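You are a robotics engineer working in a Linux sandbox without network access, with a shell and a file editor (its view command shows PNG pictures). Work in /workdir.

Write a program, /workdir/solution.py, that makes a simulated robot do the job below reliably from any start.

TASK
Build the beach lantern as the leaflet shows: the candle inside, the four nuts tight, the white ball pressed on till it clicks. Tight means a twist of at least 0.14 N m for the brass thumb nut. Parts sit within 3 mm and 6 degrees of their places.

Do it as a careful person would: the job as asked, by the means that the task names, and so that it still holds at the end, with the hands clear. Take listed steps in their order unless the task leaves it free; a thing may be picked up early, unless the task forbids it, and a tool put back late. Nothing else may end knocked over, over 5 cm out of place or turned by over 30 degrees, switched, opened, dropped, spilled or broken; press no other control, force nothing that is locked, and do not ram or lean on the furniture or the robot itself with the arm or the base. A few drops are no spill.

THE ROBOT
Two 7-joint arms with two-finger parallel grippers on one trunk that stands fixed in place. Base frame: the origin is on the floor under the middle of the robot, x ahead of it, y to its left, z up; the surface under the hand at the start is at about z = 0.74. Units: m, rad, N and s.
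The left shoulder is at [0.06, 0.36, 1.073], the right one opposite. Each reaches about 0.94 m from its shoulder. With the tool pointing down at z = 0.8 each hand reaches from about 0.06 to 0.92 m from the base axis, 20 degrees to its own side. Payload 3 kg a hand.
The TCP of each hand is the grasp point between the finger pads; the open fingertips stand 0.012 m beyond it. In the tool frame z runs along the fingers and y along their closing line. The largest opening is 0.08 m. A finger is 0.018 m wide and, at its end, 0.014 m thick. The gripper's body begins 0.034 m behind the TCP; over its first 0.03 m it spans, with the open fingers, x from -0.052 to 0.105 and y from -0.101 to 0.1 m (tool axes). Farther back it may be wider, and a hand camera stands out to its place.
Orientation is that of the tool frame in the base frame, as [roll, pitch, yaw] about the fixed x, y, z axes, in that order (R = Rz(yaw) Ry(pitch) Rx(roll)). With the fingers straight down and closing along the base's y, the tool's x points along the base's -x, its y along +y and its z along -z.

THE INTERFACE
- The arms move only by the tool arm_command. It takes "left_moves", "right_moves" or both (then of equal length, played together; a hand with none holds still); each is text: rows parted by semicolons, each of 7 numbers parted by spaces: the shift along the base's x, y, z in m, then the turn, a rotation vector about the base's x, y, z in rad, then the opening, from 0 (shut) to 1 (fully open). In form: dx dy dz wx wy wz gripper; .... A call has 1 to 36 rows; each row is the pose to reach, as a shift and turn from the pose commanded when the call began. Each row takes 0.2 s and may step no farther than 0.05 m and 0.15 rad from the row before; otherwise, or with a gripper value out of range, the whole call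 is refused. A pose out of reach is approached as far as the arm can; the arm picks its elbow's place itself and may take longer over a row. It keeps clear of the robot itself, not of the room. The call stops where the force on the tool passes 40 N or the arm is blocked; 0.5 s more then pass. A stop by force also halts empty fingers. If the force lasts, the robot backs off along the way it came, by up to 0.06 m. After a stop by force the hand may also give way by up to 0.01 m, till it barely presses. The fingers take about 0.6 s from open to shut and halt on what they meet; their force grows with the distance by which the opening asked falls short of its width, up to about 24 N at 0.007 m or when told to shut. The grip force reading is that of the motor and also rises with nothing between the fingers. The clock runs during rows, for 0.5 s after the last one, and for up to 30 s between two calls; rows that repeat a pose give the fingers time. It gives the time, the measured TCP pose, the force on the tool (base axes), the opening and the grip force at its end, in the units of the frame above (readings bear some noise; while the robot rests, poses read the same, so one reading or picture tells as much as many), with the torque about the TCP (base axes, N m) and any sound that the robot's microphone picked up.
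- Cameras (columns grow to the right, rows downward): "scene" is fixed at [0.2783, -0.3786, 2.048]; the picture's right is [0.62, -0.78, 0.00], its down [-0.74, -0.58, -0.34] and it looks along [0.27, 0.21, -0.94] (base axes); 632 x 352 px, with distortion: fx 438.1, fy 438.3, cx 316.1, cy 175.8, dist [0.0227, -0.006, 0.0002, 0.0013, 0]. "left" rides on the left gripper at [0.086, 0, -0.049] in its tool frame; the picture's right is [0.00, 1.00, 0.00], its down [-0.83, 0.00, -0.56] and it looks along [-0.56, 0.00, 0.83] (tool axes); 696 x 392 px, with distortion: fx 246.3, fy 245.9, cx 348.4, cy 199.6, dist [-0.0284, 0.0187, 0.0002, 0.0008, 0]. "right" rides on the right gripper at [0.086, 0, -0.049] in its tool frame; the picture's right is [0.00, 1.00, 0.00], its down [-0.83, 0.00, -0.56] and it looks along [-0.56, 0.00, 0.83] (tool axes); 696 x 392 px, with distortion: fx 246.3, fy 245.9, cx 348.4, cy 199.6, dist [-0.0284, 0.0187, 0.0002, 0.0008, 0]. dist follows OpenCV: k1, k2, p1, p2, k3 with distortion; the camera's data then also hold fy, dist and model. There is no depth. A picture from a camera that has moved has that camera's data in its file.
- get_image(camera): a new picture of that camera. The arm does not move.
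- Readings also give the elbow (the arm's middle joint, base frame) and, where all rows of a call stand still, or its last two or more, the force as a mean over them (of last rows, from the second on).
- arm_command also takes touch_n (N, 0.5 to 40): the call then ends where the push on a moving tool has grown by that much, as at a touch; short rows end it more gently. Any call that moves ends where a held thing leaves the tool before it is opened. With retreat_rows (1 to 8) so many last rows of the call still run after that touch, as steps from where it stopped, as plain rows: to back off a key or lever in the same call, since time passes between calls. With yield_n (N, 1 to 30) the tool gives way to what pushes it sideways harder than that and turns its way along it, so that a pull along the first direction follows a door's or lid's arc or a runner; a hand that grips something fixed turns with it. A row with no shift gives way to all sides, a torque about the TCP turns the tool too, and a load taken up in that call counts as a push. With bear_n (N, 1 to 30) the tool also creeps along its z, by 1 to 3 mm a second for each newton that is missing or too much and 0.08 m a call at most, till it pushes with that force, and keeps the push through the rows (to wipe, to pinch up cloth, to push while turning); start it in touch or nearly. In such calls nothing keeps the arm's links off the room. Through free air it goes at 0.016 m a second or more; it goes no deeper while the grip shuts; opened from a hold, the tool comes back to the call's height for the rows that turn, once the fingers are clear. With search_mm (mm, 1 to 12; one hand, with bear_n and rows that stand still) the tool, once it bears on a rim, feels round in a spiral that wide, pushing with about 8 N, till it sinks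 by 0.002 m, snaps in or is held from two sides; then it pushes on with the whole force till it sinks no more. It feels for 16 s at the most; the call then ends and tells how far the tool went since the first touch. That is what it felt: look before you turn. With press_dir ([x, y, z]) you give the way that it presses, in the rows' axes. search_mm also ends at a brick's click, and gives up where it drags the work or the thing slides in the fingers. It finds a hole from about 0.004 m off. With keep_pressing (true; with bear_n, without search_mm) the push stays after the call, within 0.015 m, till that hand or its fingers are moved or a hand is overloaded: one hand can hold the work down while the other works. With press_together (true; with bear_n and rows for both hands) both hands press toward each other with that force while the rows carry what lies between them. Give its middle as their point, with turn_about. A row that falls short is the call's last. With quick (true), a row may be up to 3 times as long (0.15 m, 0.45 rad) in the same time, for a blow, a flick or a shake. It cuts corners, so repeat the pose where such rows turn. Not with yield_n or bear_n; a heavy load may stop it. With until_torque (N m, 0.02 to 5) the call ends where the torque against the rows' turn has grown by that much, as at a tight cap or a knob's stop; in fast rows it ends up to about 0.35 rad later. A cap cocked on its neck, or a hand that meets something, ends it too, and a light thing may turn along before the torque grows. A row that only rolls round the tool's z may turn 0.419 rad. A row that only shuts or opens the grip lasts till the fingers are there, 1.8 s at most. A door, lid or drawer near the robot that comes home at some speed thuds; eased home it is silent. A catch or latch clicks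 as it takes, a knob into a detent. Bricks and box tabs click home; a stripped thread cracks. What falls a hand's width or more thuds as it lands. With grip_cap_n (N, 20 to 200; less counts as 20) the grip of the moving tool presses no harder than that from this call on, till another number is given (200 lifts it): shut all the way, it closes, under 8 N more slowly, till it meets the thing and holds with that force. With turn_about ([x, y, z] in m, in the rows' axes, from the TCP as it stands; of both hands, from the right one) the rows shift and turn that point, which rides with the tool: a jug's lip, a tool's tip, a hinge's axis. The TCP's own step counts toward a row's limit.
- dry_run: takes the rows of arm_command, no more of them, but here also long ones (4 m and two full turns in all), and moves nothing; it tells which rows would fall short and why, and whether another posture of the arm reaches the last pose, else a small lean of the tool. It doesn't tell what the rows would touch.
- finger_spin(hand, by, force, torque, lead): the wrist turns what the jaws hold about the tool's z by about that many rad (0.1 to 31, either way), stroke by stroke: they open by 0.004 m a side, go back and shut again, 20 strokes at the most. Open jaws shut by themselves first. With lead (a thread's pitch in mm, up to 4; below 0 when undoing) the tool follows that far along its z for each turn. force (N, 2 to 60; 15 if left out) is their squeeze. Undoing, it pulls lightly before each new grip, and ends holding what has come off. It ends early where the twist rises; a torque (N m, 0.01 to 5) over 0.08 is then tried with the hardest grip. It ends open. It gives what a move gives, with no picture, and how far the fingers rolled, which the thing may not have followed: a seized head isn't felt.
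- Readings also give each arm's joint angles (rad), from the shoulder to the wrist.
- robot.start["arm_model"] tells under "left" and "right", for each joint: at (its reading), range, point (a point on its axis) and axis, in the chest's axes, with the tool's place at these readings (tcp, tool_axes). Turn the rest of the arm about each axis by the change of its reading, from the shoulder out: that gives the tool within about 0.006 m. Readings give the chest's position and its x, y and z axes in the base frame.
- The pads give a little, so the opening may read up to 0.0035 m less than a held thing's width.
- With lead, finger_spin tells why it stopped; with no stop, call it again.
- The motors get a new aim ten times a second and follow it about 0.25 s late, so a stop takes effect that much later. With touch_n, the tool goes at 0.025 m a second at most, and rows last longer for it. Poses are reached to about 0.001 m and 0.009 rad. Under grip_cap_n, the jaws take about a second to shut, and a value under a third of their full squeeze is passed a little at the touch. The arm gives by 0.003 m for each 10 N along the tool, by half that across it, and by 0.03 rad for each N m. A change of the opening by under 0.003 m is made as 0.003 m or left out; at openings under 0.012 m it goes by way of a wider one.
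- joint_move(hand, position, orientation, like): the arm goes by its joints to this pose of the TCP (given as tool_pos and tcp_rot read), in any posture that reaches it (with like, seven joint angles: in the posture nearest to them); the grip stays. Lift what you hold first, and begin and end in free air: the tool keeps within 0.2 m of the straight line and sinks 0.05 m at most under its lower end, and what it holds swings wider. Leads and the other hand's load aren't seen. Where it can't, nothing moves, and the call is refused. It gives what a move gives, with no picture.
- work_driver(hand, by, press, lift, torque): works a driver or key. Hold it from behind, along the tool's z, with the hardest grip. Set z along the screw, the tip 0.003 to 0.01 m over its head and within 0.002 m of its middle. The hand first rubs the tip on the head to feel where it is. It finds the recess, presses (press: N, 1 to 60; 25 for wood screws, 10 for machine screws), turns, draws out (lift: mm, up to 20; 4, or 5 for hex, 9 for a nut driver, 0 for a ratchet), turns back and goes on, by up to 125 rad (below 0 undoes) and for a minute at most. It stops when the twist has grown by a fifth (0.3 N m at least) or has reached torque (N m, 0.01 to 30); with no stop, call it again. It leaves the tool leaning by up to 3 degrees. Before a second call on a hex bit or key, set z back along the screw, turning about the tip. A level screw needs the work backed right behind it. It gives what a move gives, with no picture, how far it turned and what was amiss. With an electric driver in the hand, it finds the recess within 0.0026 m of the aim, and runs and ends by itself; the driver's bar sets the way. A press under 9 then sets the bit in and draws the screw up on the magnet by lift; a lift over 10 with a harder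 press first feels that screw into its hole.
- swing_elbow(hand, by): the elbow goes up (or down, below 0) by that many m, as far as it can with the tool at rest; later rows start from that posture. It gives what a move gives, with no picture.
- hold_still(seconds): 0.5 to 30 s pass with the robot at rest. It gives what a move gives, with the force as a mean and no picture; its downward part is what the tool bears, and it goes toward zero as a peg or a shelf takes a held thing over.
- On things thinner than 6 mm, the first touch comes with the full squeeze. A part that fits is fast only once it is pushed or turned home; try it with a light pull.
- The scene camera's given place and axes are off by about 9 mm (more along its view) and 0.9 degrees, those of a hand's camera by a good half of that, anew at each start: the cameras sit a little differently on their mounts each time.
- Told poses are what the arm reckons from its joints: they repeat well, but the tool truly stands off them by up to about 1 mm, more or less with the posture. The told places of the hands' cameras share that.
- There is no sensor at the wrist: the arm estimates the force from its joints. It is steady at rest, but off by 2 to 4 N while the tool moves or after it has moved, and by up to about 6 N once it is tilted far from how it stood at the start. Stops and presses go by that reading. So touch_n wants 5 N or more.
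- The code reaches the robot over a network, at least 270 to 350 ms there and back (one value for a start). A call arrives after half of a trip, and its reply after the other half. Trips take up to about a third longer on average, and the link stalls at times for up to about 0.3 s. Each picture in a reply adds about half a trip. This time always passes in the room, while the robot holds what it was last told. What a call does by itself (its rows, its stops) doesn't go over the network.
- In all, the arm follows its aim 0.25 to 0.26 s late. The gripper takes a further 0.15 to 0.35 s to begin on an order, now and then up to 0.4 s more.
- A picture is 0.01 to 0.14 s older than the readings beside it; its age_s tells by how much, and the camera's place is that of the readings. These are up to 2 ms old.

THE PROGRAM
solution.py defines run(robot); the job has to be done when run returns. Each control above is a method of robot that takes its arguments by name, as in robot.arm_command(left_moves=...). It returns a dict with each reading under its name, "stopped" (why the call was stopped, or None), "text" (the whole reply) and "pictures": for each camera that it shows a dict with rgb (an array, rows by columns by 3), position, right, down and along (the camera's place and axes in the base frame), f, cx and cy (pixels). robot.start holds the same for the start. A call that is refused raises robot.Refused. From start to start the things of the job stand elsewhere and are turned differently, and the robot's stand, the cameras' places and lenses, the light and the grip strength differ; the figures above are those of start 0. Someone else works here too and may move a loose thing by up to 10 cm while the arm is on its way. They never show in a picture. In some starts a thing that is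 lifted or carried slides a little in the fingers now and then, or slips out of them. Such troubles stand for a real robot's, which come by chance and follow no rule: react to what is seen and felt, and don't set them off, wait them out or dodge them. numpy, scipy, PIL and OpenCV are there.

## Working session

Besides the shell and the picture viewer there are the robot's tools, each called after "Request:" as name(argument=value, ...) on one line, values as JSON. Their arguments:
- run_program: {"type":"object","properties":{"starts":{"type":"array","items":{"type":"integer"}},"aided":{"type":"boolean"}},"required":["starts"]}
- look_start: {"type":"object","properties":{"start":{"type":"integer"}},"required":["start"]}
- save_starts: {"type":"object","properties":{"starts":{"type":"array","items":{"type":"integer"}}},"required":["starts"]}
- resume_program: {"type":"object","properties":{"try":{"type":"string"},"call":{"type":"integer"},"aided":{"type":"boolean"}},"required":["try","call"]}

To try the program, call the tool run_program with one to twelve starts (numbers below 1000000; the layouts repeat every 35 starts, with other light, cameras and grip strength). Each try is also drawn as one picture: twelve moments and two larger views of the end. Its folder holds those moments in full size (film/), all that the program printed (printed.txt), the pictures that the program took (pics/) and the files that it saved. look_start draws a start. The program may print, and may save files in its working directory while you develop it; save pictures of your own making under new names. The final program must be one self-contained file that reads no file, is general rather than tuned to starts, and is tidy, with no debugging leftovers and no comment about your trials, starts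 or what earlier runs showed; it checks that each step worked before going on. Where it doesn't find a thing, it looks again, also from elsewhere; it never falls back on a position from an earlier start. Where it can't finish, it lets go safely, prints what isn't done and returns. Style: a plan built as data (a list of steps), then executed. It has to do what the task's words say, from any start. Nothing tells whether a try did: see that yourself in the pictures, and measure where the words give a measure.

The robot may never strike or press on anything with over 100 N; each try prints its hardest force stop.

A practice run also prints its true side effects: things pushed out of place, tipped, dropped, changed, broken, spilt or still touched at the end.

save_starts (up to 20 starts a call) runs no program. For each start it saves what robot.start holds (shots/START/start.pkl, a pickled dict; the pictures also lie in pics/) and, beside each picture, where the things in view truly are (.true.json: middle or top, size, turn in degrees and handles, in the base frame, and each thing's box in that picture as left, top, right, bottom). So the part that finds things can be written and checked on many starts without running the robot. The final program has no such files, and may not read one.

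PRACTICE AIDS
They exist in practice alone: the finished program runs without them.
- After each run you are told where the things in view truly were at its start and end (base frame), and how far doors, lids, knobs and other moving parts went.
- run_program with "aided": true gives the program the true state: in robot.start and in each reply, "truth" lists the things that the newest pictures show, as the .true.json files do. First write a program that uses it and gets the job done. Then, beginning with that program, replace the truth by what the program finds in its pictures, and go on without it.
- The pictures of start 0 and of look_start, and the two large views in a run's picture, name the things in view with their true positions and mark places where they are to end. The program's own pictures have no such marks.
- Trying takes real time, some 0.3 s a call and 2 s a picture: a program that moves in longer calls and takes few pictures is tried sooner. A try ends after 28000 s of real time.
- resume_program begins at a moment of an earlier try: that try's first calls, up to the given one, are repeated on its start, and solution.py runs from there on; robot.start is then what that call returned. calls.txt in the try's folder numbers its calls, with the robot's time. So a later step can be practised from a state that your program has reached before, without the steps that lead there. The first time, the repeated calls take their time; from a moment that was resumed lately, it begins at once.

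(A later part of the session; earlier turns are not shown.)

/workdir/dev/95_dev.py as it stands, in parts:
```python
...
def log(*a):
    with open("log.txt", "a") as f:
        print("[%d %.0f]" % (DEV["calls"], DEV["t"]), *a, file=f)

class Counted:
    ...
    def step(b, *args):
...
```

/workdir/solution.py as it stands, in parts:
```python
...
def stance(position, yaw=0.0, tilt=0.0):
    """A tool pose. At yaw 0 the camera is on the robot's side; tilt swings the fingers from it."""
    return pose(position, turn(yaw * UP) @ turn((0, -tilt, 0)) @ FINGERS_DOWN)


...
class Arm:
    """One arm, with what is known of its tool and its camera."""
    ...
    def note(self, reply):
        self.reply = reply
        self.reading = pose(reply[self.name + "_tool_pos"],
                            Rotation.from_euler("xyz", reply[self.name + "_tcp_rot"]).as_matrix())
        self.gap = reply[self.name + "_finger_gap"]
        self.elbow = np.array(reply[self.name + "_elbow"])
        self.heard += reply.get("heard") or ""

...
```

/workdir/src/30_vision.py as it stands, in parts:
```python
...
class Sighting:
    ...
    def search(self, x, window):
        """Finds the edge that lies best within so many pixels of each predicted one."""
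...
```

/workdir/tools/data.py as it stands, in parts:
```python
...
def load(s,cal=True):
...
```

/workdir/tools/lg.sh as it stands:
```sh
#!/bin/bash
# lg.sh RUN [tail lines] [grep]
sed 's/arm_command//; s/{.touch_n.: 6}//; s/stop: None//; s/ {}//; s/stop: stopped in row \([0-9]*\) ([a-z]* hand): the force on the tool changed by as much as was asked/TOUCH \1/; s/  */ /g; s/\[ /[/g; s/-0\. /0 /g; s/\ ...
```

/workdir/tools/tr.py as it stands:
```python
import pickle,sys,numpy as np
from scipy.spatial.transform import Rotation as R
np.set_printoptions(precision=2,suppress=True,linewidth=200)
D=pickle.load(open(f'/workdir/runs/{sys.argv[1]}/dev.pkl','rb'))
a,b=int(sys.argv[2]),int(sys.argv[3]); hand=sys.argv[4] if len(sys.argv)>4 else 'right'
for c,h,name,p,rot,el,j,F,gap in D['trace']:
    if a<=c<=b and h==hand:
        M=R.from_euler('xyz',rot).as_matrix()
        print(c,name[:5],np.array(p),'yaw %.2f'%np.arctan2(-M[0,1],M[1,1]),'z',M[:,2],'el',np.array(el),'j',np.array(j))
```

```bash
cd /workdir; tools/lg.sh 018_start35 400 "STEP|spin|PROUD|FILLED|RAISED|heard" | sed -n 30,140p | cut -c1-260; ls exp
```

```text
[268 584] STEP 11 slide pane 4 into its grooves
[284 620] PROUD pane -0.5
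[289 626] f95 FILLED pane True 1.00 [1. 1.] 54 d -0.2,0,-0.3
[289 626] STEP 12 lay the top frame on
[307 665] PROUD top frame -0.0
[312 671] f104 FILLED top frame True 0.70 [0.65 0.75] 180 d 0.3,0,0.4
[312 671] STEP 13 screw nut 1 on
[337 714] PROUD nut 5.5
[338 778] L finger_spin {'hand': 'left', 'by': 18, 'force': 25, 'torque': 0.22, 'lead': 0.8} 552.7,60.7,888.4 F 1.4,-1,-0.1 gap 0.0289 {'fingers rolled': 17.994, 'strokes': 7}
[341 845] L finger_spin {'hand': 'left', 'by': 16.006, 'force': 25, 'torque': 0.22, 'lead': 0.8} 552.8,60.5,885.1 F 3.6,0,0.4 gap 0.0289 {'fingers rolled': 16.005, 'strokes': 7}
[348 852] f122 FILLED nut True 0.59 [0.57 0.62] 35 d -1.1,-0.6,0.6
[348 852] STEP 14 screw nut 2 on
[373 896] PROUD nut 5.6
[374 957] R finger_spin {'hand': 'right', 'by': 18, 'force': 25, 'torque': 0.22, 'lead': 0.8} 466.3,-41.4,886.9 F 0.4,0.3,-0.8 gap 0.0289 {'fingers rolled': 17.104, 'strokes': 6}
[377 1022] R finger_spin {'hand': 'right', 'by': 16.896, 'force': 25, 'torque': 0.22, 'lead': 0.8} 466.4,-42.1,883.9 F 0.4,-0.9,-1.2 gap 0.0289 {'fingers rolled': 16.895, 'strokes': 6}
[384 1031] f140 FILLED nut True 0.64 [0.64 0.64] 50 d 0.1,0.5,1.1
[384 1031] STEP 15 screw nut 3 on
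[431 1111] RAISED Trouble('the lantern is not where it was')
[455 1159] STEP 15 screw nut 3 on
[464 1175] PROUD nut 6.2
[465 1238] R finger_spin {'hand': 'right', 'by': 18, 'force': 25, 'torque': 0.22, 'lead': 0.8} 454.9,56.5,888.8 F 1.2,-1.6,-1.6 gap 0.0289 {'fingers rolled': 17.453, 'strokes': 7}
[468 1304] R finger_spin {'hand': 'right', 'by': 16.547, 'force': 25, 'torque': 0.22, 'lead': 0.8} 453.8,57.7,885.7 F 0.2,-1.3,-1.8 gap 0.0289 {'fingers rolled': 16.546, 'strokes': 7}
[475 1312] f176 FILLED nut True 0.77 [0.77 0.77] 48 d -0.5,0.7,0.6
[475 1312] STEP 16 screw nut 4 on
[512 1385] PROUD nut 6.0
[513 1448] R finger_spin {'hand': 'right', 'by': 18, 'force': 25, 'torque': 0.22, 'lead': 0.8} 557,-37.4,889.5 F 0,-0.9,-1.4 gap 0.0285 {'fingers rolled': 17.994, 'strokes': 7}
[516 1515] R finger_spin {'hand': 'right', 'by': 16.006, 'force': 25, 'torque': 0.22, 'lead': 0.8} 557.9,-39.1,887.7 F 1.3,-0.8,-2.2 gap 0.0289 {'fingers rolled': 16.005, 'strokes': 7}
[523 1522] f197 FILLED nut True 0.70 [0.76 0.63] 53 d -0.4,0.5,0.9
[523 1522] STEP 17 tighten nut 1
[531 1547] L finger_spin {'hand': 'left', 'by': 1.0, 'force': 25, 'torque': 0.22, 'lead': 0.8} 554.8,54.9,883.8 F 0.4,-0.9,0.5 gap 0.0289 {'fingers rolled': 0.995, 'strokes': 1}
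[535 1559] L finger_spin {'hand': 'left', 'by': 1.0, 'force': 25, 'torque': 0.22, 'lead': 0.8} 554.6,54.9,883.7 F 2.5,-0.4,0 gap 0.0293 {'fingers rolled': 0.995, 'strokes': 1}
[539 1570] L finger_spin {'hand': 'left', 'by': 1.0, 'force': 25, 'torque': 0.22, 'lead': 0.8} 554.8,54.9,883.5 F 1.3,-1.2,1.1 gap 0.0289 {'fingers rolled': 0.995, 'strokes': 1}
[543 1581] L finger_spin {'hand': 'left', 'by': 1.0, 'force': 25, 'torque': 0.22, 'lead': 0.8} 555.1,54.7,883.4 F 2.1,-0.6,2 gap 0.0296 {'fingers rolled': 0.995, 'strokes': 1}
[547 1602] L finger_spin {'hand': 'left', 'by': 1.0, 'force': 25, 'torque': 0.22, 'lead': 0.8} 555.4,53.8,882.6 F 0.6,-0.2,1.1 gap 0.0296 {'fingers rolled': 0.995, 'strokes': 2}
[551 1621] L finger_spin {'hand': 'left', 'by': 1.0, 'force': 25, 'torque': 0.22, 'lead': 0.8} 555,54.5,882.5 F 3.4,-1.3,0 gap 0.0289 {'fingers rolled': 0.995, 'strokes': 2}
[555 1637] L finger_spin {'hand': 'left', 'by': 1.0, 'force': 25, 'torque': 0.22, 'lead': 0.8} 555.9,54.1,882.8 F 2.7,-0.9,-0.2 gap 0.0289 the twist at the wrist rose to the torque asked for {'fingers rolled': 0.017, 'st
[559 1648] L finger_spin {'hand': 'left', 'by': 1.0, 'force': 25, 'torque': 0.22, 'lead': 0.8} 555.7,54.4,882.9 F 0.9,-0.1,2.3 gap 0.0281 {'fingers rolled': 0.995, 'strokes': 1}
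[563 1664] L finger_spin {'hand': 'left', 'by': 1.0, 'force': 25, 'torque': 0.22, 'lead': 0.8} 555.7,54.5,882.5 F 2.8,0,2 gap 0.0289 the twist at the wrist rose to the torque asked for {'fingers rolled': 0.017, 'strokes'
[567 1680] L finger_spin {'hand': 'left', 'by': 1.0, 'force': 25, 'torque': 0.22, 'lead': 0.8} 555.9,54.8,882.4 F 1.1,-0.4,0.2 gap 0.0289 the twist at the wrist rose to the torque asked for {'fingers rolled': 0.017, 'str
[571 1685] STEP 18 tighten nut 2
[578 1701] L finger_spin {'hand': 'left', 'by': 1.0, 'force': 25, 'torque': 0.22, 'lead': 0.8} 463.9,-40.8,883.8 F 2.2,-0.3,1.2 gap 0.0289 {'fingers rolled': 0.995, 'strokes': 1}
[582 1715] L finger_spin {'hand': 'left', 'by': 1.0, 'force': 25, 'torque': 0.22, 'lead': 0.8} 463.6,-40.7,883.8 F 2.9,-1.4,0.1 gap 0.0293 {'fingers rolled': 0.995, 'strokes': 1}
[586 1728] L finger_spin {'hand': 'left', 'by': 1.0, 'force': 25, 'torque': 0.22, 'lead': 0.8} 463.5,-40.7,883.7 F 3.1,-2.2,2.2 gap 0.0285 {'fingers rolled': 0.995, 'strokes': 1}
[590 1742] L finger_spin {'hand': 'left', 'by': 1.0, 'force': 25, 'torque': 0.22, 'lead': 0.8} 463.4,-40.6,883.7 F 2.4,-1.1,1 gap 0.0296 {'fingers rolled': 0.995, 'strokes': 1}
[594 1762] L finger_spin {'hand': 'left', 'by': 1.0, 'force': 25, 'torque': 0.22, 'lead': 0.8} 463.2,-41.3,883.7 F 2.5,-2.4,1.1 gap 0.0296 {'fingers rolled': 0.995, 'strokes': 2}
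[598 1775] L finger_spin {'hand': 'left', 'by': 1.0, 'force': 25, 'torque': 0.22, 'lead': 0.8} 462.7,-41,883.5 F 1.6,-0.9,1.1 gap 0.0281 {'fingers rolled': 0.995, 'strokes': 1}
[602 1796] L finger_spin {'hand': 'left', 'by': 1.0, 'force': 25, 'torque': 0.22, 'lead': 0.8} 462.5,-40.9,883.3 F 2,-1.4,1.7 gap 0.0285 {'fingers rolled': 0.995, 'strokes': 2}
[606 1812] L finger_spin {'hand': 'left', 'by': 1.0, 'force': 25, 'torque': 0.22, 'lead': 0.8} 462.9,-41,882.5 F 2.8,-0.2,0.5 gap 0.0289 the twist at the wrist rose to the torque asked for {'fingers rolled': 0.035, 'stro
[610 1827] L finger_spin {'hand': 'left', 'by': 1.0, 'force': 25, 'torque': 0.22, 'lead': 0.8} 462.7,-41.6,882.5 F 2.5,-0.5,0.9 gap 0.0289 the twist at the wrist rose to the torque asked for {'fingers rolled': 0.035, 'st
[614 1832] STEP 19 tighten nut 3
[621 1849] L finger_spin {'hand': 'left', 'by': 1.0, 'force': 25, 'torque': 0.22, 'lead': 0.8} 461.3,51.3,883.7 F 2.7,0.1,0 gap 0.0293 {'fingers rolled': 0.995, 'strokes': 1}
[625 1861] L finger_spin {'hand': 'left', 'by': 1.0, 'force': 25, 'torque': 0.22, 'lead': 0.8} 460.6,51.7,883.3 F 2.9,-2.1,-0.1 gap 0.0293 {'fingers rolled': 0.995, 'strokes': 1}
[629 1872] L finger_spin {'hand': 'left', 'by': 1.0, 'force': 25, 'torque': 0.22, 'lead': 0.8} 460.7,51.7,883.3 F 1.1,-0.7,0.3 gap 0.0289 {'fingers rolled': 0.995, 'strokes': 1}
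[633 1884] L finger_spin {'hand': 'left', 'by': 1.0, 'force': 25, 'torque': 0.22, 'lead': 0.8} 460.7,51.8,883.2 F 1.9,-1.7,0.4 gap 0.0296 {'fingers rolled': 0.995, 'strokes': 1}
[637 1904] L finger_spin {'hand': 'left', 'by': 1.0, 'force': 25, 'torque': 0.22, 'lead': 0.8} 460.6,51.5,883.5 F 2.3,-0.7,0.7 gap 0.0296 {'fingers rolled': 0.995, 'strokes': 2}
[641 1923] L finger_spin {'hand': 'left', 'by': 1.0, 'force': 25, 'torque': 0.22, 'lead': 0.8} 460.5,51.6,883.6 F 4.1,-1.5,1.7 gap 0.0289 {'fingers rolled': 0.995, 'strokes': 2}
[645 1940] L finger_spin {'hand': 'left', 'by': 1.0, 'force': 25, 'torque': 0.22, 'lead': 0.8} 461,51.9,883.7 F 3.1,-0.8,0.7 gap 0.0289 the twist at the wrist rose to the torque asked for {'fingers rolled': 0.035, 'strok
[649 1960] L finger_spin {'hand': 'left', 'by': 1.0, 'force': 25, 'torque': 0.22, 'lead': 0.8} 461,52.1,883.9 F 2.7,-0.8,0.6 gap 0.0281 {'fingers rolled': 0.995, 'strokes': 2}
[653 1976] L finger_spin {'hand': 'left', 'by': 1.0, 'force': 25, 'torque': 0.22, 'lead': 0.8} 460.9,52.2,884.1 F 2.5,-1.5,0.6 gap 0.0281 {'fingers rolled': 0.995, 'strokes': 1}
[657 1998] L finger_spin {'hand': 'left', 'by': 1.0, 'force': 25, 'torque': 0.22, 'lead': 0.8} 460.6,52.2,884.2 F 2,-1.7,1.8 gap 0.0281 {'fingers rolled': 0.995, 'strokes': 2}
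[661 2014] L finger_spin {'hand': 'left', 'by': 1.0, 'force': 25, 'torque': 0.22, 'lead': 0.8} 461,52,884.3 F 1.9,-1.5,0.5 gap 0.0289 the twist at the wrist rose to the torque asked for {'fingers rolled': 0.017, 'strokes
[665 2032] L finger_spin {'hand': 'left', 'by': 1.0, 'force': 25, 'torque': 0.22, 'lead': 0.8} 460.9,52.2,884.3 F 3.6,-0.4,0.6 gap 0.0281 {'fingers rolled': 0.995, 'strokes': 2}
[669 2052] L finger_spin {'hand': 'left', 'by': 1.0, 'force': 25, 'torque': 0.22, 'lead': 0.8} 460.9,52.3,884.8 F 3.2,-0.7,1.3 gap 0.0281 {'fingers rolled': 0.995, 'strokes': 2}
[673 2069] L finger_spin {'hand': 'left', 'by': 1.0, 'force': 25, 'torque': 0.22, 'lead': 0.8} 461.4,52.9,884.5 F 2.4,0.1,0.1 gap 0.0289 the twist at the wrist rose to the torque asked for {'fingers rolled': 0.035, 'stro
[677 2083] L finger_spin {'hand': 'left', 'by': 1.0, 'force': 25, 'torque': 0.22, 'lead': 0.8} 461.9,52.9,884.6 F 3.4,-1.9,0.7 gap 0.0285 {'fingers rolled': 0.995, 'strokes': 1}
[681 2099] L finger_spin {'hand': 'left', 'by': 1.0, 'force': 25, 'torque': 0.22, 'lead': 0.8} 461.2,52.7,884.2 F 2.5,0.3,0.3 gap 0.0289 the twist at the wrist rose to the torque asked for {'fingers rolled': 0.035, 'stro
[685 2119] L finger_spin {'hand': 'left', 'by': 1.0, 'force': 25, 'torque': 0.22, 'lead': 0.8} 461.4,53.2,884.4 F 3.2,0.1,1.1 gap 0.0293 {'fingers rolled': 0.995, 'strokes': 2}
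[689 2136] L finger_spin {'hand': 'left', 'by': 1.0, 'force': 25, 'torque': 0.22, 'lead': 0.8} 461.7,53.4,884.6 F 3.6,-0.8,0.9 gap 0.0289 the twist at the wrist rose to the torque asked for {'fingers rolled': 0.035, 'str
[693 2152] L finger_spin {'hand': 'left', 'by': 1.0, 'force': 25, 'torque': 0.22, 'lead': 0.8} 461.5,53.7,884.6 F 3.4,0.2,1.1 gap 0.0289 the twist at the wrist rose to the torque asked for {'fingers rolled': 0.035, 'stro
[697 2157] STEP 20 tighten nut 4
[703 2173] L finger_spin {'hand': 'left', 'by': 1.0, 'force': 25, 'torque': 0.22, 'lead': 0.8} 542.7,-52.4,884 F 3,-1,0.7 gap 0.0285 {'fingers rolled': 0.995, 'strokes': 1}
[707 2187] L finger_spin {'hand': 'left', 'by': 1.0, 'force': 25, 'torque': 0.22, 'lead': 0.8} 542.4,-52.2,883.6 F 3.8,-0.9,0.6 gap 0.0293 {'fingers rolled': 0.995, 'strokes': 1}
[711 2200] L finger_spin {'hand': 'left', 'by': 1.0, 'force': 25, 'torque': 0.22, 'lead': 0.8} 542.6,-52.2,883.9 F 2.4,-1.2,0.6 gap 0.0289 {'fingers rolled': 0.995, 'strokes': 1}
[715 2213] L finger_spin {'hand': 'left', 'by': 1.0, 'force': 25, 'torque': 0.22, 'lead': 0.8} 543,-52.2,883.6 F 3.5,-0.7,1.3 gap 0.0289 {'fingers rolled': 0.995, 'strokes': 1}
[719 2226] L finger_spin {'hand': 'left', 'by': 1.0, 'force': 25, 'torque': 0.22, 'lead': 0.8} 543,-52.2,883 F 3.4,-1.2,1 gap 0.0293 {'fingers rolled': 0.995, 'strokes': 1}
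[723 2239] L finger_spin {'hand': 'left', 'by': 1.0, 'force': 25, 'torque': 0.22, 'lead': 0.8} 542.8,-52.2,883 F 2.4,-0.2,0.1 gap 0.0285 {'fingers rolled': 0.995, 'strokes': 1}
[727 2252] L finger_spin {'hand': 'left', 'by': 1.0, 'force': 25, 'torque': 0.22, 'lead': 0.8} 542.7,-52.2,882.9 F 2.3,-0.9,-0.3 gap 0.0293 {'fingers rolled': 0.995, 'strokes': 1}
[731 2274] L finger_spin {'hand': 'left', 'by': 1.0, 'force': 25, 'torque': 0.22, 'lead': 0.8} 542.8,-51.9,883.2 F 3.3,-0.7,1.7 gap 0.0285 {'fingers rolled': 0.995, 'strokes': 2}
[735 2293] L finger_spin {'hand': 'left', 'by': 1.0, 'force': 25, 'torque': 0.22, 'lead': 0.8} 542.7,-52.7,883.2 F 3.4,-1.2,1.7 gap 0.0289 the twist at the wrist rose to the torque asked for {'fingers rolled': 0.192, 'st
[739 2311] L finger_spin {'hand': 'left', 'by': 1.0, 'force': 25, 'torque': 0.22, 'lead': 0.8} 542.3,-53.1,883.1 F 2.4,-0.8,1.2 gap 0.0289 the twist at the wrist rose to the torque asked for {'fingers rolled': 0.035, 'st
[743 2318] STEP 21 set the hood into the frame
[762 2358] PROUD hood 0.5
[766 2361] f618 FILLED hood True 0.75 [0.75 0.76] 208 d 0.8,0.2,0.6
[766 2361] STEP 22 set the ball on the hood's pin
[782 2395] PROUD ball 0.9
[787 2401] f627 FILLED ball True 0.97 [0.97 0.97] 62 d 0.5,0.3,1.4
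[787 2401] STEP 23 press the ball till it clicks
[795 2426] L {'touch_n': 36} 505.5,0.1,941.8 F 3,-0.2,4.8 gap 0.0 TOUCH {'heard': 'snap'}
[796 2428] STEP 24 take the hands away
e1.py
e2.py
e3.py
e4.py
e5.py
elbow.py
hand.py
lib0.py
nut.py
```

```bash
cd /workdir; for r in 012_start30 013_start30 014_start30 017_start0; do echo == $r; ls runs/$r | tr '\n' ' '; echo; grep -ah "spin" runs/$r/log.txt 2>/dev/null | sed "s/'hand': '[a-z]*', //; s/, 'lead': 0.8//; s/the twist at the wrist//" | cut -c1-230 | head -24; done; cat exp/nut.py | head -50
```

```text
== 012_start30
calls.txt film film.png pics printed.txt solution.py 
== 013_start30
calls.txt dev.pkl film film.png log.txt pics printed.txt solution.py 
== 014_start30
calls.txt dev.pkl film film.png log.txt pics printed.txt solution.py 
[273 669] L finger_spin {'lead': 0.8, 'by': 15, 'torque': 0.05} 374.8,-27.8,888.4 F 1.2,-0.4,0.2 gap 0.029  {'fingers rolled': 6.423, 'strokes': 9}
[275 744] L finger_spin {'lead': 0.8, 'by': 15, 'torque': 0.05} 374.4,-27.6,887.6 F 1.1,-0.3,1.5 gap 0.0297  {'fingers rolled': 8.727, 'strokes': 9}
[277 810] L finger_spin {'lead': 0.8, 'by': 15, 'torque': 0.05} 374.2,-26.8,886.7 F 1,0.3,0.2 gap 0.0283  {'fingers rolled': 8.587, 'strokes': 8}
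[279 882] L finger_spin {'lead': 0.8, 'by': 15, 'torque': 0.05} 372.9,-23.3,883.8 F 0.4,-0.3,-0.4 gap 0.0297  {'fingers rolled': 8.186, 'strokes': 9}
[281 922] L finger_spin {'lead': 0.8, 'by': 15, 'torque': 0.05} 373.1,-23.3,882.8 F 0.8,-0.6,0.6 gap 0.0287  rose to the torque asked for {'fingers rolled': 3.7, 'strokes': 6}
[283 938] L finger_spin {'lead': 0.8, 'by': 0.8, 'torque': 0.08} 373.1,-23.5,882.9 F 1.4,0.3,0.5 gap 0.029  {'fingers rolled': 0.803, 'strokes': 2}
[285 945] L finger_spin {'lead': 0.8, 'by': 0.8, 'torque': 0.1} 372.9,-23.4,882.8 F 0.8,-0.5,-0.2 gap 0.029  {'fingers rolled': 0.803, 'strokes': 1}
[287 965] L finger_spin {'lead': 0.8, 'by': 0.8, 'torque': 0.14} 372.6,-23.6,882.8 F 1,0.2,0 gap 0.0287  rose to the torque asked for {'fingers rolled': 0.349, 'strokes': 2}
[289 984] L finger_spin {'lead': 0.8, 'by': 0.8, 'torque': 0.2} 372.3,-23.5,882.8 F 0.2,-0.3,-0.1 gap 0.0287  rose to the torque asked for {'fingers rolled': 0.035, 'strokes': 2}
[291 998] L finger_spin {'lead': 0.8, 'by': 0.8, 'torque': 0.25} 372,-24,882.8 F 1.2,0.9,0.6 gap 0.0287  {'fingers rolled': 0.803, 'strokes': 1}
[293 1012] L finger_spin {'lead': 0.8, 'by': 0.8, 'torque': 0.3} 371.2,-23.9,883.1 F 1.7,0,0.9 gap 0.0287  {'fingers rolled': 0.803, 'strokes': 1}
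[295 1026] L finger_spin {'lead': 0.8, 'by': 0.8, 'torque': 0.4} 371,-24.1,883.2 F 0.3,-0.3,0.9 gap 0.0287  {'fingers rolled': 0.803, 'strokes': 1}
== 017_start0
calls.txt film film.png hand.pkl pics printed.txt solution.py 

def _screw(self, seat):
    arm, way = self.fetch(seat)
    seated = self.line_up(arm, seat, way)
    arm.feel(seated, step=0.0015)
    def tell(tag):
        arm.look()
        T = DEV.get("truth") or []
        T = T if isinstance(T, list) else T.get("things", T)
        if not DEV.get("shown"): DEV["shown"] = 1; log(str([t for t in T if "nut" in t["name"]])[:900])
        out = []
        for t in T:
            n = t.get("name", "")
            p = t.get("centre")
            if "base" in n or ("nut" in n and p[2] > 0.8) or "frame" in n:
                out.append("%s %s %s" % (n[-5:], mm(p), (t.get("yaw"), t.get("tilt"))))
        log(tag, "|", "; ".join(out), "| E", arm.reply[arm.name + "_elbow"], "q", arm.reply[arm.name + "_joint angles"], "M", arm.reply[arm.name + "_moment"])
    def spin(**k):
        arm.note(self.robot.finger_spin(hand=arm.name, lead=0.8, **k)); arm.tool = arm.reading @ arm.bias
        tell(str(k))
        return arm.reply["stopped"]
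    tell("touch")
    for _ in range(5):
        if spin(by=15, torque=0.05): break
    for t in (0.08, 0.1, 0.14, 0.2, 0.25, 0.3, 0.4):
        spin(by=0.8, torque=t)
    self.leave(arm, seat)
    tell("left")
PLAN[13] = (PLAN[13][0], _screw, PLAN[13][2])
```

```bash
cd /workdir; cat exp/elbow.py | head -60; tools/lg.sh 018_start35 400 "." >/dev/null; awk '/^\[(4[0-3][0-9]) /' runs/018_start35/log.txt | cut -c1-200 | tail -32
```

```text
def run(robot):
    np.set_printoptions(precision=3, suppress=True, linewidth=200)
    for k, v in robot.start["arm_model"]["right"].items():
        print(k, v)
    a = Arm(robot, "right")
    def show(tag):
        r = a.reply
        print(tag, "t%.0f" % r["t"], np.array(r["right_tool_pos"]), "E", np.array(r["right_elbow"]), "q", np.array(r["right_joint angles"]), r.get("stopped") or "")
    def go(tag, p):
        try: a.go(p)
        except Trouble as e: print(e)
        show(tag)
    show("start")
    go("home", a.home)
    for yaw in (0, 1.5, -1.5, 3.0, -1.2):
        p = stance((0.48, -0.03, 0.95), 0)
        az = a.azimuth(p)
        p = stance((0.48, -0.03, 0.95), az + QUARTER / 2 + (yaw if abs(yaw) < 2.6 else 2.6))
        go("mid %.1f" % yaw, p)
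        go("  home", a.home)
    p = stance((0.48, -0.03, 0.95), az + QUARTER / 2 - 2.6)
    go("mid -2.6", p)
    go("  home", a.home)
    for by in (0.3, -0.01, 0.3):
        a.note(robot.swing_elbow(hand="right", by=by)); show("swing %g" % by); print(a.reply["text"][:300])
    go("mid", stance((0.45, 0.12, 0.92), az))
    a.note(robot.swing_elbow(hand="right", by=0.3)); show("swing")
    a.note(robot.finger_spin(hand="right", by=10, lead=0.8, torque=0.2)); show("spin"); print(a.reply["text"])
    a.tool = a.reading
    go("  home", a.home)
[404 1075] f146 held nut d 0.6,0,0.5 0,0,0 sh 0.81 21 gap 0.0179
[404 1075] f147 lantern 510.1,8.9 y4.6 d 0.3,1.4 sh 0.67 259
[404 1075] f148 guide 458.8,52.3 y4.6 d -0.7,0.3 sh 0.67 8
[406 1078] f149 held nut d 0,0.1,0.2 0,0,0 sh 0.88 23 gap 0.0179
[406 1078] f150 lantern 510.2,9.1 y4.7 d 0.1,0.2 sh 0.59 226
[406 1078] f151 guide 459.1,52.6 y4.7 d -0.5,0.5 sh 0.83 10
[408 1080] seated 459.4,53.2,884.4 left to go -0.1,0.3 rot 0,0,0 
[409 1082] R   460.2,52.6,893.5 F 0.8,-0.3,-0.6 gap 0.0179 TOUCH 
[413 1087] f152 held nut d -0.1,0,0.1 0,0,0 sh 0.85 22 gap 0.0179
[413 1087] f153 lantern 510.2,9.2 y4.3 d 0,0.1 sh 0.69 267
[413 1087] f154 guide 459.2,52.1 y4.3 d -0.7,-0.4 sh 0.92 11
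[415 1089] f155 held nut d -0.1,0,0.1 0,0,0 sh 0.85 22 gap 0.0179
[415 1089] f156 lantern 510.1,9.4 y4.1 d -0.1,0.2 sh 0.67 255
[415 1089] f157 guide 458.6,52.6 y4.1 d -1.2,-0.3 sh 0.83 10
[417 1092] seated 458.8,52.8,884.6 left to go -0.1,-0.6 rot 0,0,0 
[418 1094] R   459.7,53,893.5 F 0.2,0.2,-1.2 gap 0.0179 TOUCH 
[422 1098] f158 held nut d -0.2,-0.1,0 0,0,0 sh 0.85 22 gap 0.0179
[422 1098] f159 lantern 510.3,9.2 y4.3 d 0.2,-0.2 sh 0.71 276
[422 1098] f160 guide 459.7,52.2 y4.3 d -0.2,-0.4 sh 0.58 7
[424 1101] f161 held nut d -0.1,0.1,0.1 0,0,0 sh 0.85 22 gap 0.0179
[424 1101] f162 lantern 510.2,9.5 y4.4 d -0.1,0.4 sh 0.65 247
[424 1101] f163 guide 458.9,52.8 y4.4 d -0.9,-0.1 sh 0.75 9
[426 1104] seated 458.5,51.9,884.7 left to go -0.2,-0.1 rot 0,0,0 (0.001, 0)
[427 1106] R   459.1,52.5,891.1 F 0.4,-0.6,-0.9 gap 0.0179 TOUCH 
[431 1111] f164 held nut d 1,0,0.5 0,0,0 sh 0.85 22 gap 0.0179
[431 1111] f165 lantern 507.8,10 y3.9 d -2.4,0.4 sh 0.39 157
[431 1111] RAISED Trouble('the lantern is not where it was')
[438 1128] L swing_elbow {'hand': 'left', 'by': 0.3} 710.1,10,1049.4 F 2.6,-0.3,0.9 gap 0.08  
```

```bash
cd /workdir; cat > tools/proud.py <<'E'
import sys,re,glob
for r in sys.argv[1:]:
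    try: L=open(f'/workdir/runs/{r}/log.txt').read().split('\n')
    except Exception: continue
    out=[];step='';z=None
    for l in L:
        m=re.search(r'STEP \d+ (.*)',l)
        if m: step=m.group(1); out.append('| '+' '.join(step.split()[1:3])) if 'nut' in step and 'screw' in step else None
        if 'screw' not in step: continue
        m=re.search(r'seated ([-\d.]+),([-\d.]+),([-\d.]+)',l)
        if m: z=float(m.group(3))
        m=re.search(r'\] [LR] .*?([-\d.]+),([-\d.]+),([-\d.]+) F .*TOUCH',l)
        if m and z: out.append('%.1f'%(float(m.group(3))-z))
        m=re.search(r'PROUD nut (.*)',l)
        if m: out.append('P'+m.group(1))
        if 'RAISED' in l: out.append('X')
    if out: print(r,' '.join(out))
E
python3 tools/proud.py $(ls runs); awk '/^\[(38[4-9]|39[0-9]|40[0-3]) /' runs/018_start35/log.txt | cut -c1-160
```

```text
010_start16 | nut 1 X
011_start16 | nut 1 6.1 | nut 3 X | nut 3 5.5 | nut 2 X | nut 2 9.8 | nut 4 -128.2 9.3
011_start3 | nut 1 5.4 | nut 3 5.7 | nut 2 7.9 | nut 4 7.1
011_start30 | nut 1 4.5 | nut 3 X | nut 3 6.4 | nut 2 5.2 | nut 4 X | nut 4 6.9
013_start30 | nut 1 4.6 X
014_start30 | nut 1 5.7
018_start35 | nut 1 7.6 4.6 P5.5 | nut 2 7.7 5.3 P5.6 | nut 3 -127.9 9.1 8.9 6.4 X | nut 3 6.1 P6.2 | nut 4 -128.1 6.7 6.0 P6.0
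018_start40 | nut 1 5.4 P5.5 | nut 2 5.3 P5.4 | nut 3 5.7 P5.8 | nut 4 X | nut 4 X | nut 4 X | nut 4 X | nut 4 X
[384 1031] f140 FILLED nut True 0.64 [0.64 0.64] 50 d 0.1,0.5,1.1
[384 1031] STEP 15 screw nut 3 on
[386 1037] f141 nut 806.6,-27.9,742.7 y0.0 d2.7 sh 0.90 35
[386 1037] nut axis z 1.00 sh 0.82 dark 0.66
[388 1040] f142 nut 809.1,-27.6,740.6 y0.0 d2.6 sh 0.72 54
[388 1040] nut axis z 1.00 sh 0.65 dark 0.78
[392 1053] R   680.9,-169.8,756 F 0.4,-0.4,-0.4 gap 0.0179 TOUCH 
[395 1057] f143 nut 679.4,-169.5,741.7 y0.0 d0.8 sh 0.84 31
[395 1057] nut axis z 1.00 sh 0.95 dark 0.63
[397 1061] f144 nut 677.4,-171.1,745.2 y0.0 d2.6 sh 0.86 32
[397 1061] nut axis z 1.00 sh 0.95 dark 0.65
[399 1064] f145 nut 678.6,-170.3,742.8 y0.0 d1.5 sh 0.85 62
[399 1064] nut axis z 1.00 sh 0.83 dark 0.78
```

```bash
cd /workdir; python3 tools/tr.py 018_start40 1 60 right | cut -c1-200; sed -n 1,40p runs/018_start40/printed.txt | cut -c1-300 | head -20
```

```text
1 arm_c [ 0.38 -0.38  1.05] yaw -0.00 z [ 0. -0. -1.] el [-0.09 -0.36  1.36] j [-0.01 -0.72 -0.06  2.78 -0.04  1.08 -0.03]
13 arm_c [ 0.38 -0.17  1.05] yaw -0.00 z [-0. -0. -1.] el [-0.04 -0.36  1.38] j [ 0.23 -0.55  0.29  2.64  0.18  1.03  0.39]
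15 swing [ 0.38 -0.17  1.05] yaw -0.00 z [-0. -0. -1.] el [-0.04 -0.36  1.38] j [ 0.23 -0.55  0.29  2.64  0.18  1.03  0.39]
16 arm_c [ 0.68 -0.17  1.05] yaw -0.00 z [-0. -0. -1.] el [ 0.24 -0.32  1.35] j [ 0.1   0.33  0.23  1.69 -0.08  1.13  0.35]
18 arm_c [ 0.72 -0.38  1.05] yaw -0.00 z [-0. -0. -1.] el [ 0.25 -0.37  1.34] j [-0.12  0.36  0.11  1.64 -0.04  1.15 -0.01]
20 arm_c [ 0.38 -0.38  1.05] yaw -0.00 z [ 0. -0. -1.] el [-0.09 -0.34  1.37] j [-0.12 -0.72  0.06  2.78  0.04  1.08 -0.1 ]
22 arm_c [ 0.67 -0.02  0.93] yaw 0.51 z [-0. -0. -1.] el [ 0.3  -0.27  1.28] j [ 0.25  0.64  0.32  1.55 -0.23  0.99  0.13]
24 arm_c [ 0.67 -0.02  0.93] yaw -0.89 z [ 0.  0. -1.] el [ 0.28 -0.25  1.29] j [ 0.41  0.61  0.11  1.57 -0.07  0.97  1.44]
26 arm_c [ 0.62 -0.05  0.93] yaw 0.51 z [ 0.26  0.14 -0.95] el [ 0.24 -0.3   1.34] j [ 0.17  0.37  0.34  2.09 -0.28  0.41  0.2 ]
28 arm_c [ 0.67 -0.02  0.93] yaw 1.91 z [-0.  0. -1.] el [ 0.31 -0.3   1.27] j [ 0.04  0.7   0.59  1.54 -0.43  1.03 -1.17]
30 swing [ 0.67 -0.02  0.93] yaw 1.91 z [-0.  0. -1.] el [ 0.28 -0.25  1.28] j [ 0.42  0.61  0.11  1.56 -0.07  0.98 -1.36]
31 arm_c [ 0.65 -0.03  0.93] yaw 0.51 z [-0.34 -0.19 -0.92] el [ 0.3  -0.21  1.23] j [ 0.6   0.81 -0.14  1.18  0.09  1.56 -0.04]
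33 arm_c [ 0.39 -0.37  1.04] yaw 0.02 z [-0.02 -0.01 -1.  ] el [-0.06 -0.42  1.37] j [ 0.27 -0.68 -0.28  2.76 -0.21  1.07  0.14]
34 swing [ 0.39 -0.37  1.04] yaw 0.02 z [-0.03 -0.01 -1.  ] el [-0.07 -0.36  1.37] j [ 0.01 -0.65 -0.02  2.77 -0.03  1.05 -0.02]
35 arm_c [ 0.38 -0.38  1.05] yaw 0.00 z [-0. -0. -1.] el [-0.09 -0.36  1.36] j [-0.01 -0.72 -0.05  2.78 -0.04  1.08 -0.03]
48 arm_c [ 0.41 -0.13  1.05] yaw 0.25 z [-0.  0. -1.] el [ 0.01 -0.35  1.4 ] j [ 0.27 -0.38  0.3   2.51  0.13  1.    0.23]
50 arm_c [ 0.71 -0.13  1.05] yaw 0.25 z [-0. -0. -1.] el [ 0.27 -0.31  1.32] j [ 0.18  0.47  0.2   1.48 -0.1   1.2   0.14]
52 arm_c [ 0.75 -0.34  1.05] yaw 0.25 z [ 0. -0. -1.] el [ 0.27 -0.36  1.32] j [-0.06  0.46  0.11  1.48 -0.06  1.2  -0.19]
54 arm_c [ 0.41 -0.34  1.05] yaw 0.25 z [ 0. -0. -1.] el [-0.05 -0.34  1.38] j [-0.07 -0.6   0.12  2.7   0.08  1.04 -0.26]
56 arm_c [ 0.67 -0.02  0.93] yaw 0.50 z [ 0. -0. -1.] el [ 0.3  -0.27  1.28] j [ 0.24  0.63  0.33  1.57 -0.23  0.98  0.14]
58 arm_c [ 0.67 -0.02  0.93] yaw -0.89 z [ 0.  0. -1.] el [ 0.28 -0.25  1.29] j [ 0.44  0.6   0.08  1.58 -0.06  0.96  1.43]
60 arm_c [ 0.62 -0.05  0.93] yaw 0.50 z [ 0.26  0.14 -0.96] el [ 0.23 -0.3   1.34] j [ 0.19  0.35  0.31  2.1  -0.25  0.41  0.18]
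Could not look over the table: the right hand was stopped on its way.
Could not screw nut 4 on: the nut does not lie as it did.
Could not screw nut 4 on: the nut does not lie as it did.
Could not screw nut 4 on: the nut does not lie as it did.
Could not screw nut 4 on: the nut does not lie as it did.
Could not screw nut 4 on: the nut does not lie as it did.
Not done: screw nut 4 on; tighten nut 1; tighten nut 2; tighten nut 3; tighten nut 4; set the hood into the frame; set the ball on the hood's pin; press the ball till it clicks.
```

```bash
cd /workdir; cat > exp/jm.py <<'E'

def run(robot):
    np.set_printoptions(precision=3, suppress=True, linewidth=200)
    a = Arm(robot, "right")
    def show(tag):
        r = a.reply
        print(tag, "t%.1f" % r["t"], np.array(r["right_tool_pos"]), np.array(r["right_tcp_rot"]), "E", np.array(r["right_elbow"]), "q", np.array(r["right_joint angles"]), r.get("stopped") or "", "gap", a.gap)
    def go(tag, p):
        try: a.go(p)
        except Trouble as e: print(e)
        show(tag)
    def untwist(bias=0):
        q = list(a.reply["right_joint angles"]); m = (q[0] + q[2]) / 2; q[0] = m + bias; q[2] = m - bias
        try:
            a.note(robot.joint_move(hand="right", position=list(a.reply["right_tool_pos"]), orientation=list(a.reply["right_tcp_rot"]), like=q))
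            show("untwist"); print("   ", a.reply["text"][:200].replace("\n", " "))
        except robot.Refused as e: print("refused", e)
    a.opening = 0.03
    go("home", a.home)
    go("mid", stance((0.67, -0.02, 0.97), 1.91))
    untwist()
    a.note(robot.swing_elbow(hand="right", by=0.3)); show("swing")
    go("mid", stance((0.65, -0.03, 0.97), 0.51, -0.4))
    untwist()
    go("gate", stance((0.52, -0.38, 1.05)))
    untwist()
    go("home", a.home)
    untwist()
    go("far", stance((0.5, 0.12, 0.97), -1.2))
    untwist()
    go("gate", stance((0.52, -0.38, 1.05)))
    go("far", stance((0.5, 0.12, 0.97), 3.0))
    untwist()
    go("gate", stance((0.52, -0.38, 1.05)))
    untwist()
    go("home", a.home)
    go("right", stance((0.4, -0.42, 0.97), -1.5))
    untwist()
    go("right", stance((0.4, -0.42, 0.97), 1.5))
    untwist()
    go("home", a.home)
E
cat src/00* src/10* src/20* src/25* src/30* src/40* exp/jm.py > solution.py
```

```text
(no output)
```

Request:
run_program(starts=[0])

```text
start 0: the program ran to its end; ended at 59 s after 24 calls; force stops 0; side effects: none; picture: runs/019_start0/film.png
truly, at the start (base frame, m): lantern base middle [0.628, -0.096, 0.809], turned -86.0 degrees; grooved post middle [0.66, 0.034, 0.802], turned -82.0 degrees; sea-glass pane middle [0.756, 0.054, 0.795], turned -3.0 degrees; grooved post middle [0.653, 0.083, 0.802], turned -82.0 degrees; sea-glass pane middle [0.759, 0.104, 0.795], turned -3.0 degrees; grooved post middle [0.646, 0.133, 0.802], turned -82.0 degrees; sea-glass pane middle [0.762, 0.154, 0.795], turned -3.0 degrees; grooved post middle [0.639, 0.182, 0.802], turned -82.0 degrees; sea-glass pane middle [0.765, 0.204, 0.795], turned -3.0 degrees; brass candle cup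 middle [0.486, -0.144, 0.749], turned 26.0 degrees; cream votive candle middle [0.489, -0.053, 0.769], turned -21.0 degrees; top frame middle [0.744, -0.299, 0.745], turned -102.0 degrees; copper hood middle [0.634, -0.442, 0.768], turned 156.0 degrees; brass thumb nut middle [0.604, 0.258, 0.746], turned -80.0 degrees; brass thumb nut middle [0.81, -0.028, 0.746], turned 147.0 degrees; brass thumb nut middle [0.883, -0.343, 0.746], turned -138.0 degrees
truly, at the end (base frame, m): lantern base middle [0.628, -0.096, 0.809], turned -86.0 degrees; grooved post middle [0.66, 0.034, 0.802], turned -82.0 degrees; sea-glass pane middle [0.756, 0.054, 0.795], turned -3.0 degrees; grooved post middle [0.653, 0.083, 0.802], turned -82.0 degrees; sea-glass pane middle [0.759, 0.104, 0.795], turned -3.0 degrees; grooved post middle [0.646, 0.133, 0.802], turned -82.0 degrees; sea-glass pane middle [0.762, 0.154, 0.795], turned -3.0 degrees; grooved post middle [0.639, 0.182, 0.802], turned -82.0 degrees; sea-glass pane middle [0.765, 0.204, 0.795], turned -3.0 degrees; brass candle cup middle [0.486, -0.144, 0.749], turned 26.0 degrees; cream votive candle middle [0.489, -0.053, 0.769], turned -21.0 degrees; top frame middle [0.744, -0.299, 0.745], turned -102.0 degrees; copper hood middle [0.634, -0.442, 0.768], turned 156.0 degrees; brass thumb nut middle [0.604, 0.258, 0.746], turned -80.0 degrees; brass thumb nut middle [0.81, -0.028, 0.746], turned 147.0 degrees; brass thumb nut middle [0.883, -0.343, 0.746], turned -138.0 degrees
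 gap 0.03
untwist t26.9 [0.48  0.046 0.979] [ 3.122 -0.017  2.103] E [ 0.181 -0.278  1.365] q [ 0.367  0.216  0.414  2.065 -0.099  0.855  1.873]  gap 0.03
    t: 26.9 left_tool_pos: [0.5455, 0.1578, 1.0879] left_tcp_rot: [3.14, 0.002, -3.135] left_contact_force: [5.0, 1.9, 0.0] left_moment: [0.28, 0.41, 0.05] left_finger_gap: 0.0792 left_finger_force: 0.0 l
gate t30.3 [ 0.52 -0.38  1.05] [ 3.138 -0.002  3.14 ] E [ 0.066 -0.364  1.4  ] q [ 0.009 -0.236 -0.052  2.389 -0.012  0.991 -0.033]  gap 0.03
the right hand fell short
far t36.0 [0.504 0.014 0.984] [ 3.141  0.014 -0.775] E [ 0.178 -0.28   1.367] q [ 0.443  0.201  0.262  2.051 -0.049  0.899 -1.637]  gap 0.03
refused it found no way there; nothing moved
gate t41.1 [ 0.52  -0.379  1.052] [ 3.136 -0.012 -3.133] E [ 0.067 -0.364  1.399] q [ 0.003 -0.232 -0.042  2.377 -0.007  1.009 -0.044]  gap 0.03
untwist t42.2 [ 0.52  -0.378  1.052] [ 3.138 -0.012 -3.131] E [ 0.067 -0.363  1.399] q [ 0.003 -0.232 -0.042  2.377 -0.007  1.009 -0.045]  gap 0.03
    t: 42.2 left_tool_pos: [0.5446, 0.156, 1.0878] left_tcp_rot: [3.142, 0.0, -3.14] left_contact_force: [1.2, -1.2, 0.3] left_moment: [0.16, 0.17, 0.02] left_finger_gap: 0.0799 left_finger_force: 0.1 lef
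home t43.9 [ 0.38  -0.379  1.052] [ 3.138 -0.01  -3.131] E [-0.083 -0.361  1.367] q [-0.016 -0.709 -0.042  2.766 -0.028  1.094 -0.045]  gap 0.03
right t47.3 [ 0.4   -0.418  0.972] [ 3.14  -0.011  1.648] E [-0.007 -0.316  1.39 ] q [-0.365 -0.492  0.209  2.834  0.154  0.798  1.206]  gap 0.03
untwist t48.7 [ 0.4   -0.418  0.972] [ 3.14  -0.011  1.649] E [-0.013 -0.347  1.391] q [-0.175 -0.483  0.     2.836  0.016  0.789  1.307]  gap 0.03
    t: 48.7 left_tool_pos: [0.5445, 0.1557, 1.0879] left_tcp_rot: [3.142, 0.0, -3.141] left_contact_force: [2.3, -0.4, -1.8] left_moment: [0.04, 0.3, 0.1] left_finger_gap: 0.0799 left_finger_force: 0.1 le
right t54.5 [ 0.4   -0.418  0.972] [ 3.14  -0.014 -1.635] E [-0.025 -0.437  1.379] q [ 0.347 -0.553 -0.559  2.822 -0.401  0.843 -1.374]  gap 0.03
untwist t56.0 [ 0.4   -0.418  0.972] [ 3.14  -0.012 -1.637] E [-0.018 -0.384  1.389] q [ 0.056 -0.494 -0.243  2.833 -0.178  0.799 -1.538]  gap 0.03
    t: 56.0 left_tool_pos: [0.5447, 0.1561, 1.0878] left_tcp_rot: [3.142, 0.0, -3.14] left_contact_force: [2.2, -2.0, -0.1] left_moment: [0.18, 0.32, 0.12] left_finger_gap: 0.0799 left_finger_force: 0.0 l
home t59.4 [ 0.38  -0.378  1.051] [ 3.14  -0.01  -3.138] E [-0.081 -0.325  1.365] q [-0.176 -0.714  0.115  2.768  0.086  1.096 -0.133]  gap 0.03
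```

```bash
cd /workdir; grep -v "^    t:" runs/019_start0/printed.txt | cut -c1-210 | head -24; ls runs/019_start0/film; python3 - <<'E'
import pickle,numpy as np
for s in range(35):
    d=pickle.load(open(f'/workdir/tools/scenes/{s}.pkl','rb'))
    w=d['bounds'][1][0]; n,p=min(d['parts'],key=lambda q:q[1][1,3])
    print(s,'wall %.2f'%w,n[-4:],'%.2f,%.2f gap %.2f'%(p[0,3],p[1,3],p[1,3]-w),end=' | ')
E
```

```text
home t2.2 [ 0.38 -0.38  1.05] [ 3.141  0.    -3.14 ] E [-0.085 -0.362  1.366] q [-0.014 -0.716 -0.047  2.779 -0.035  1.079 -0.035]  gap 0.03
mid t6.5 [ 0.669 -0.02   0.97 ] [-3.14   0.004 -1.229] E [ 0.282 -0.272  1.296] q [ 0.279  0.569  0.283  1.545 -0.171  1.051 -1.307]  gap 0.03
untwist t7.5 [ 0.669 -0.021  0.97 ] [-3.14   0.004 -1.23 ] E [ 0.281 -0.273  1.297] q [ 0.279  0.567  0.283  1.546 -0.171  1.049 -1.307]  gap 0.03
swing t8.6 [ 0.669 -0.021  0.97 ] [-3.14   0.004 -1.23 ] E [ 0.281 -0.273  1.297] q [ 0.279  0.567  0.283  1.546 -0.171  1.049 -1.307]  gap 0.03
mid t13.2 [ 0.649 -0.03   0.97 ] [-3.14  -0.399 -2.628] E [ 0.351 -0.288  1.203] q [ 0.023  0.991  0.906  1.058 -0.625  1.772  0.281]  gap 0.03
untwist t14.8 [ 0.649 -0.03   0.97 ] [-3.142 -0.4   -2.627] E [ 0.333 -0.263  1.224] q [ 0.194  0.867  0.545  1.075 -0.354  1.696  0.166]  gap 0.03
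gate t17.8 [ 0.518 -0.381  1.05 ] [ 3.141  0.    -3.136] E [ 0.067 -0.332  1.398] q [-0.412 -0.255  0.353  2.393  0.103  0.991 -0.131]  gap 0.03
untwist t19.3 [ 0.519 -0.38   1.05 ] [-3.14  -0.002 -3.136] E [ 0.066 -0.356  1.4  ] q [-0.106 -0.239  0.061  2.393  0.016  0.99  -0.061]  gap 0.03
home t21.1 [ 0.378 -0.381  1.05 ] [-3.14  -0.002 -3.136] E [-0.086 -0.342  1.365] q [-0.099 -0.721  0.035  2.782  0.024  1.08  -0.091]  gap 0.03
untwist t22.1 [ 0.379 -0.381  1.05 ] [-3.14  -0.002 -3.136] E [-0.085 -0.349  1.365] q [-0.068 -0.717  0.005  2.78   0.002  1.08  -0.072]  gap 0.03
the right hand fell short
far t25.5 [0.48  0.046 0.98 ] [ 3.131 -0.011  2.11 ] E [ 0.196 -0.292  1.362] q [ 0.119  0.258  0.675  2.051 -0.199  0.885  1.934]  gap 0.03
untwist t26.9 [0.48  0.046 0.979] [ 3.122 -0.017  2.103] E [ 0.181 -0.278  1.365] q [ 0.367  0.216  0.414  2.065 -0.099  0.855  1.873]  gap 0.03
gate t30.3 [ 0.52 -0.38  1.05] [ 3.138 -0.002  3.14 ] E [ 0.066 -0.364  1.4  ] q [ 0.009 -0.236 -0.052  2.389 -0.012  0.991 -0.033]  gap 0.03
the right hand fell short
far t36.0 [0.504 0.014 0.984] [ 3.141  0.014 -0.775] E [ 0.178 -0.28   1.367] q [ 0.443  0.201  0.262  2.051 -0.049  0.899 -1.637]  gap 0.03
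refused it found no way there; nothing moved
gate t41.1 [ 0.52  -0.379  1.052] [ 3.136 -0.012 -3.133] E [ 0.067 -0.364  1.399] q [ 0.003 -0.232 -0.042  2.377 -0.007  1.009 -0.044]  gap 0.03
untwist t42.2 [ 0.52  -0.378  1.052] [ 3.138 -0.012 -3.131] E [ 0.067 -0.363  1.399] q [ 0.003 -0.232 -0.042  2.377 -0.007  1.009 -0.045]  gap 0.03
home t43.9 [ 0.38  -0.379  1.052] [ 3.138 -0.01  -3.131] E [-0.083 -0.361  1.367] q [-0.016 -0.709 -0.042  2.766 -0.028  1.094 -0.045]  gap 0.03
right t47.3 [ 0.4   -0.418  0.972] [ 3.14  -0.011  1.648] E [-0.007 -0.316  1.39 ] q [-0.365 -0.492  0.209  2.834  0.154  0.798  1.206]  gap 0.03
untwist t48.7 [ 0.4   -0.418  0.972] [ 3.14  -0.011  1.649] E [-0.013 -0.347  1.391] q [-0.175 -0.483  0.     2.836  0.016  0.789  1.307]  gap 0.03
right t54.5 [ 0.4   -0.418  0.972] [ 3.14  -0.014 -1.635] E [-0.025 -0.437  1.379] q [ 0.347 -0.553 -0.559  2.822 -0.401  0.843 -1.374]  gap 0.03
untwist t56.0 [ 0.4   -0.418  0.972] [ 3.14  -0.012 -1.637] E [-0.018 -0.384  1.389] q [ 0.056 -0.494 -0.243  2.833 -0.178  0.799 -1.538]  gap 0.03
00_0s.png
01_7s.png
02_13s.png
03_13s.png
04_19s.png
05_26s.png
06_35s.png
07_41s.png
08_47s.png
09_47s.png
10_54s.png
11_59s.png
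0 wall -0.59 hood 0.63,-0.44 gap 0.15 | 1 wall -0.64 hood 0.70,-0.53 gap 0.11 | 2 wall -0.54 hood 0.89,-0.37 gap 0.17 | 3 wall -0.54 ball 0.88,-0.46 gap 0.08 | 4 wall -0.54 cup 0.66,-0.42 gap 0.12 | 5 wall -0.54 hood 0.92,-0.38 gap 0.16 | 6 wall -0.54 hood 0.88,-0.40 gap 0.14 | 7 wall -0.54 hood 0.55,-0.44 gap 0.10 | 8 wall -0.59 hood 0.85,-0.48 gap 0.11 | 9 wall -0.54 hood 0.93,-0.44 gap 0.11 | 10 wall -0.55 hood 0.74,-0.40 gap 0.15 | 11 wall -0.54 hood 0.73,-0.46 gap 0.08 | 12 wall -0.55 hood 0.71,-0.46 gap 0.10 | 13 wall -0.54 hood 0.91,-0.42 gap 0.12 | 14 wall -0.54 hood 0.75,-0.38 gap 0.16 | 15 wall -0.59 hood 0.79,-0.51 gap 0.08 | 16 wall -0.54 nut 0.80,-0.43 gap 0.11 | 17 wall -0.59 hood 0.72,-0.51 gap 0.08 | 18 wall -0.54 hood 0.91,-0.38 gap 0.16 | 19 wall -0.54 hood 0.79,-0.41 gap 0.13 | 20 wall -0.59 hood 0.74,-0.50 gap 0.09 | 21 wall -0.54 rame 0.90,-0.40 gap 0.14 | 22 wall -0.54 hood 0.77,-0.46 gap 0.08 | 23 wall -0.59 hood 0.73,-0.45 gap 0.14 | 24 wall -0.64 hood 0.71,-0.50 gap 0.14 | 25 wall -0.54 hood 0.82,-0.44 gap 0.10 | 26 wall -0.59 ball 0.69,-0.55 gap 0.04 | 27 wall -0.54 ball 0.89,-0.41 gap 0.13 | 28 wall -0.64 hood 0.77,-0.49 gap 0.15 | 29 wall -0.60 hood 0.80,-0.50 gap 0.11 | 30 wall -0.54 hood 0.79,-0.45 gap 0.09 | 31 wall -0.54 ndle 0.90,-0.37 gap 0.17 | 32 wall -0.59 hood 0.67,-0.49 gap 0.10 | 33 wall -0.59 hood 0.57,-0.49 gap 0.10 | 34 wall -0.54 hood 0.77,-0.40 gap 0.14 | 
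```

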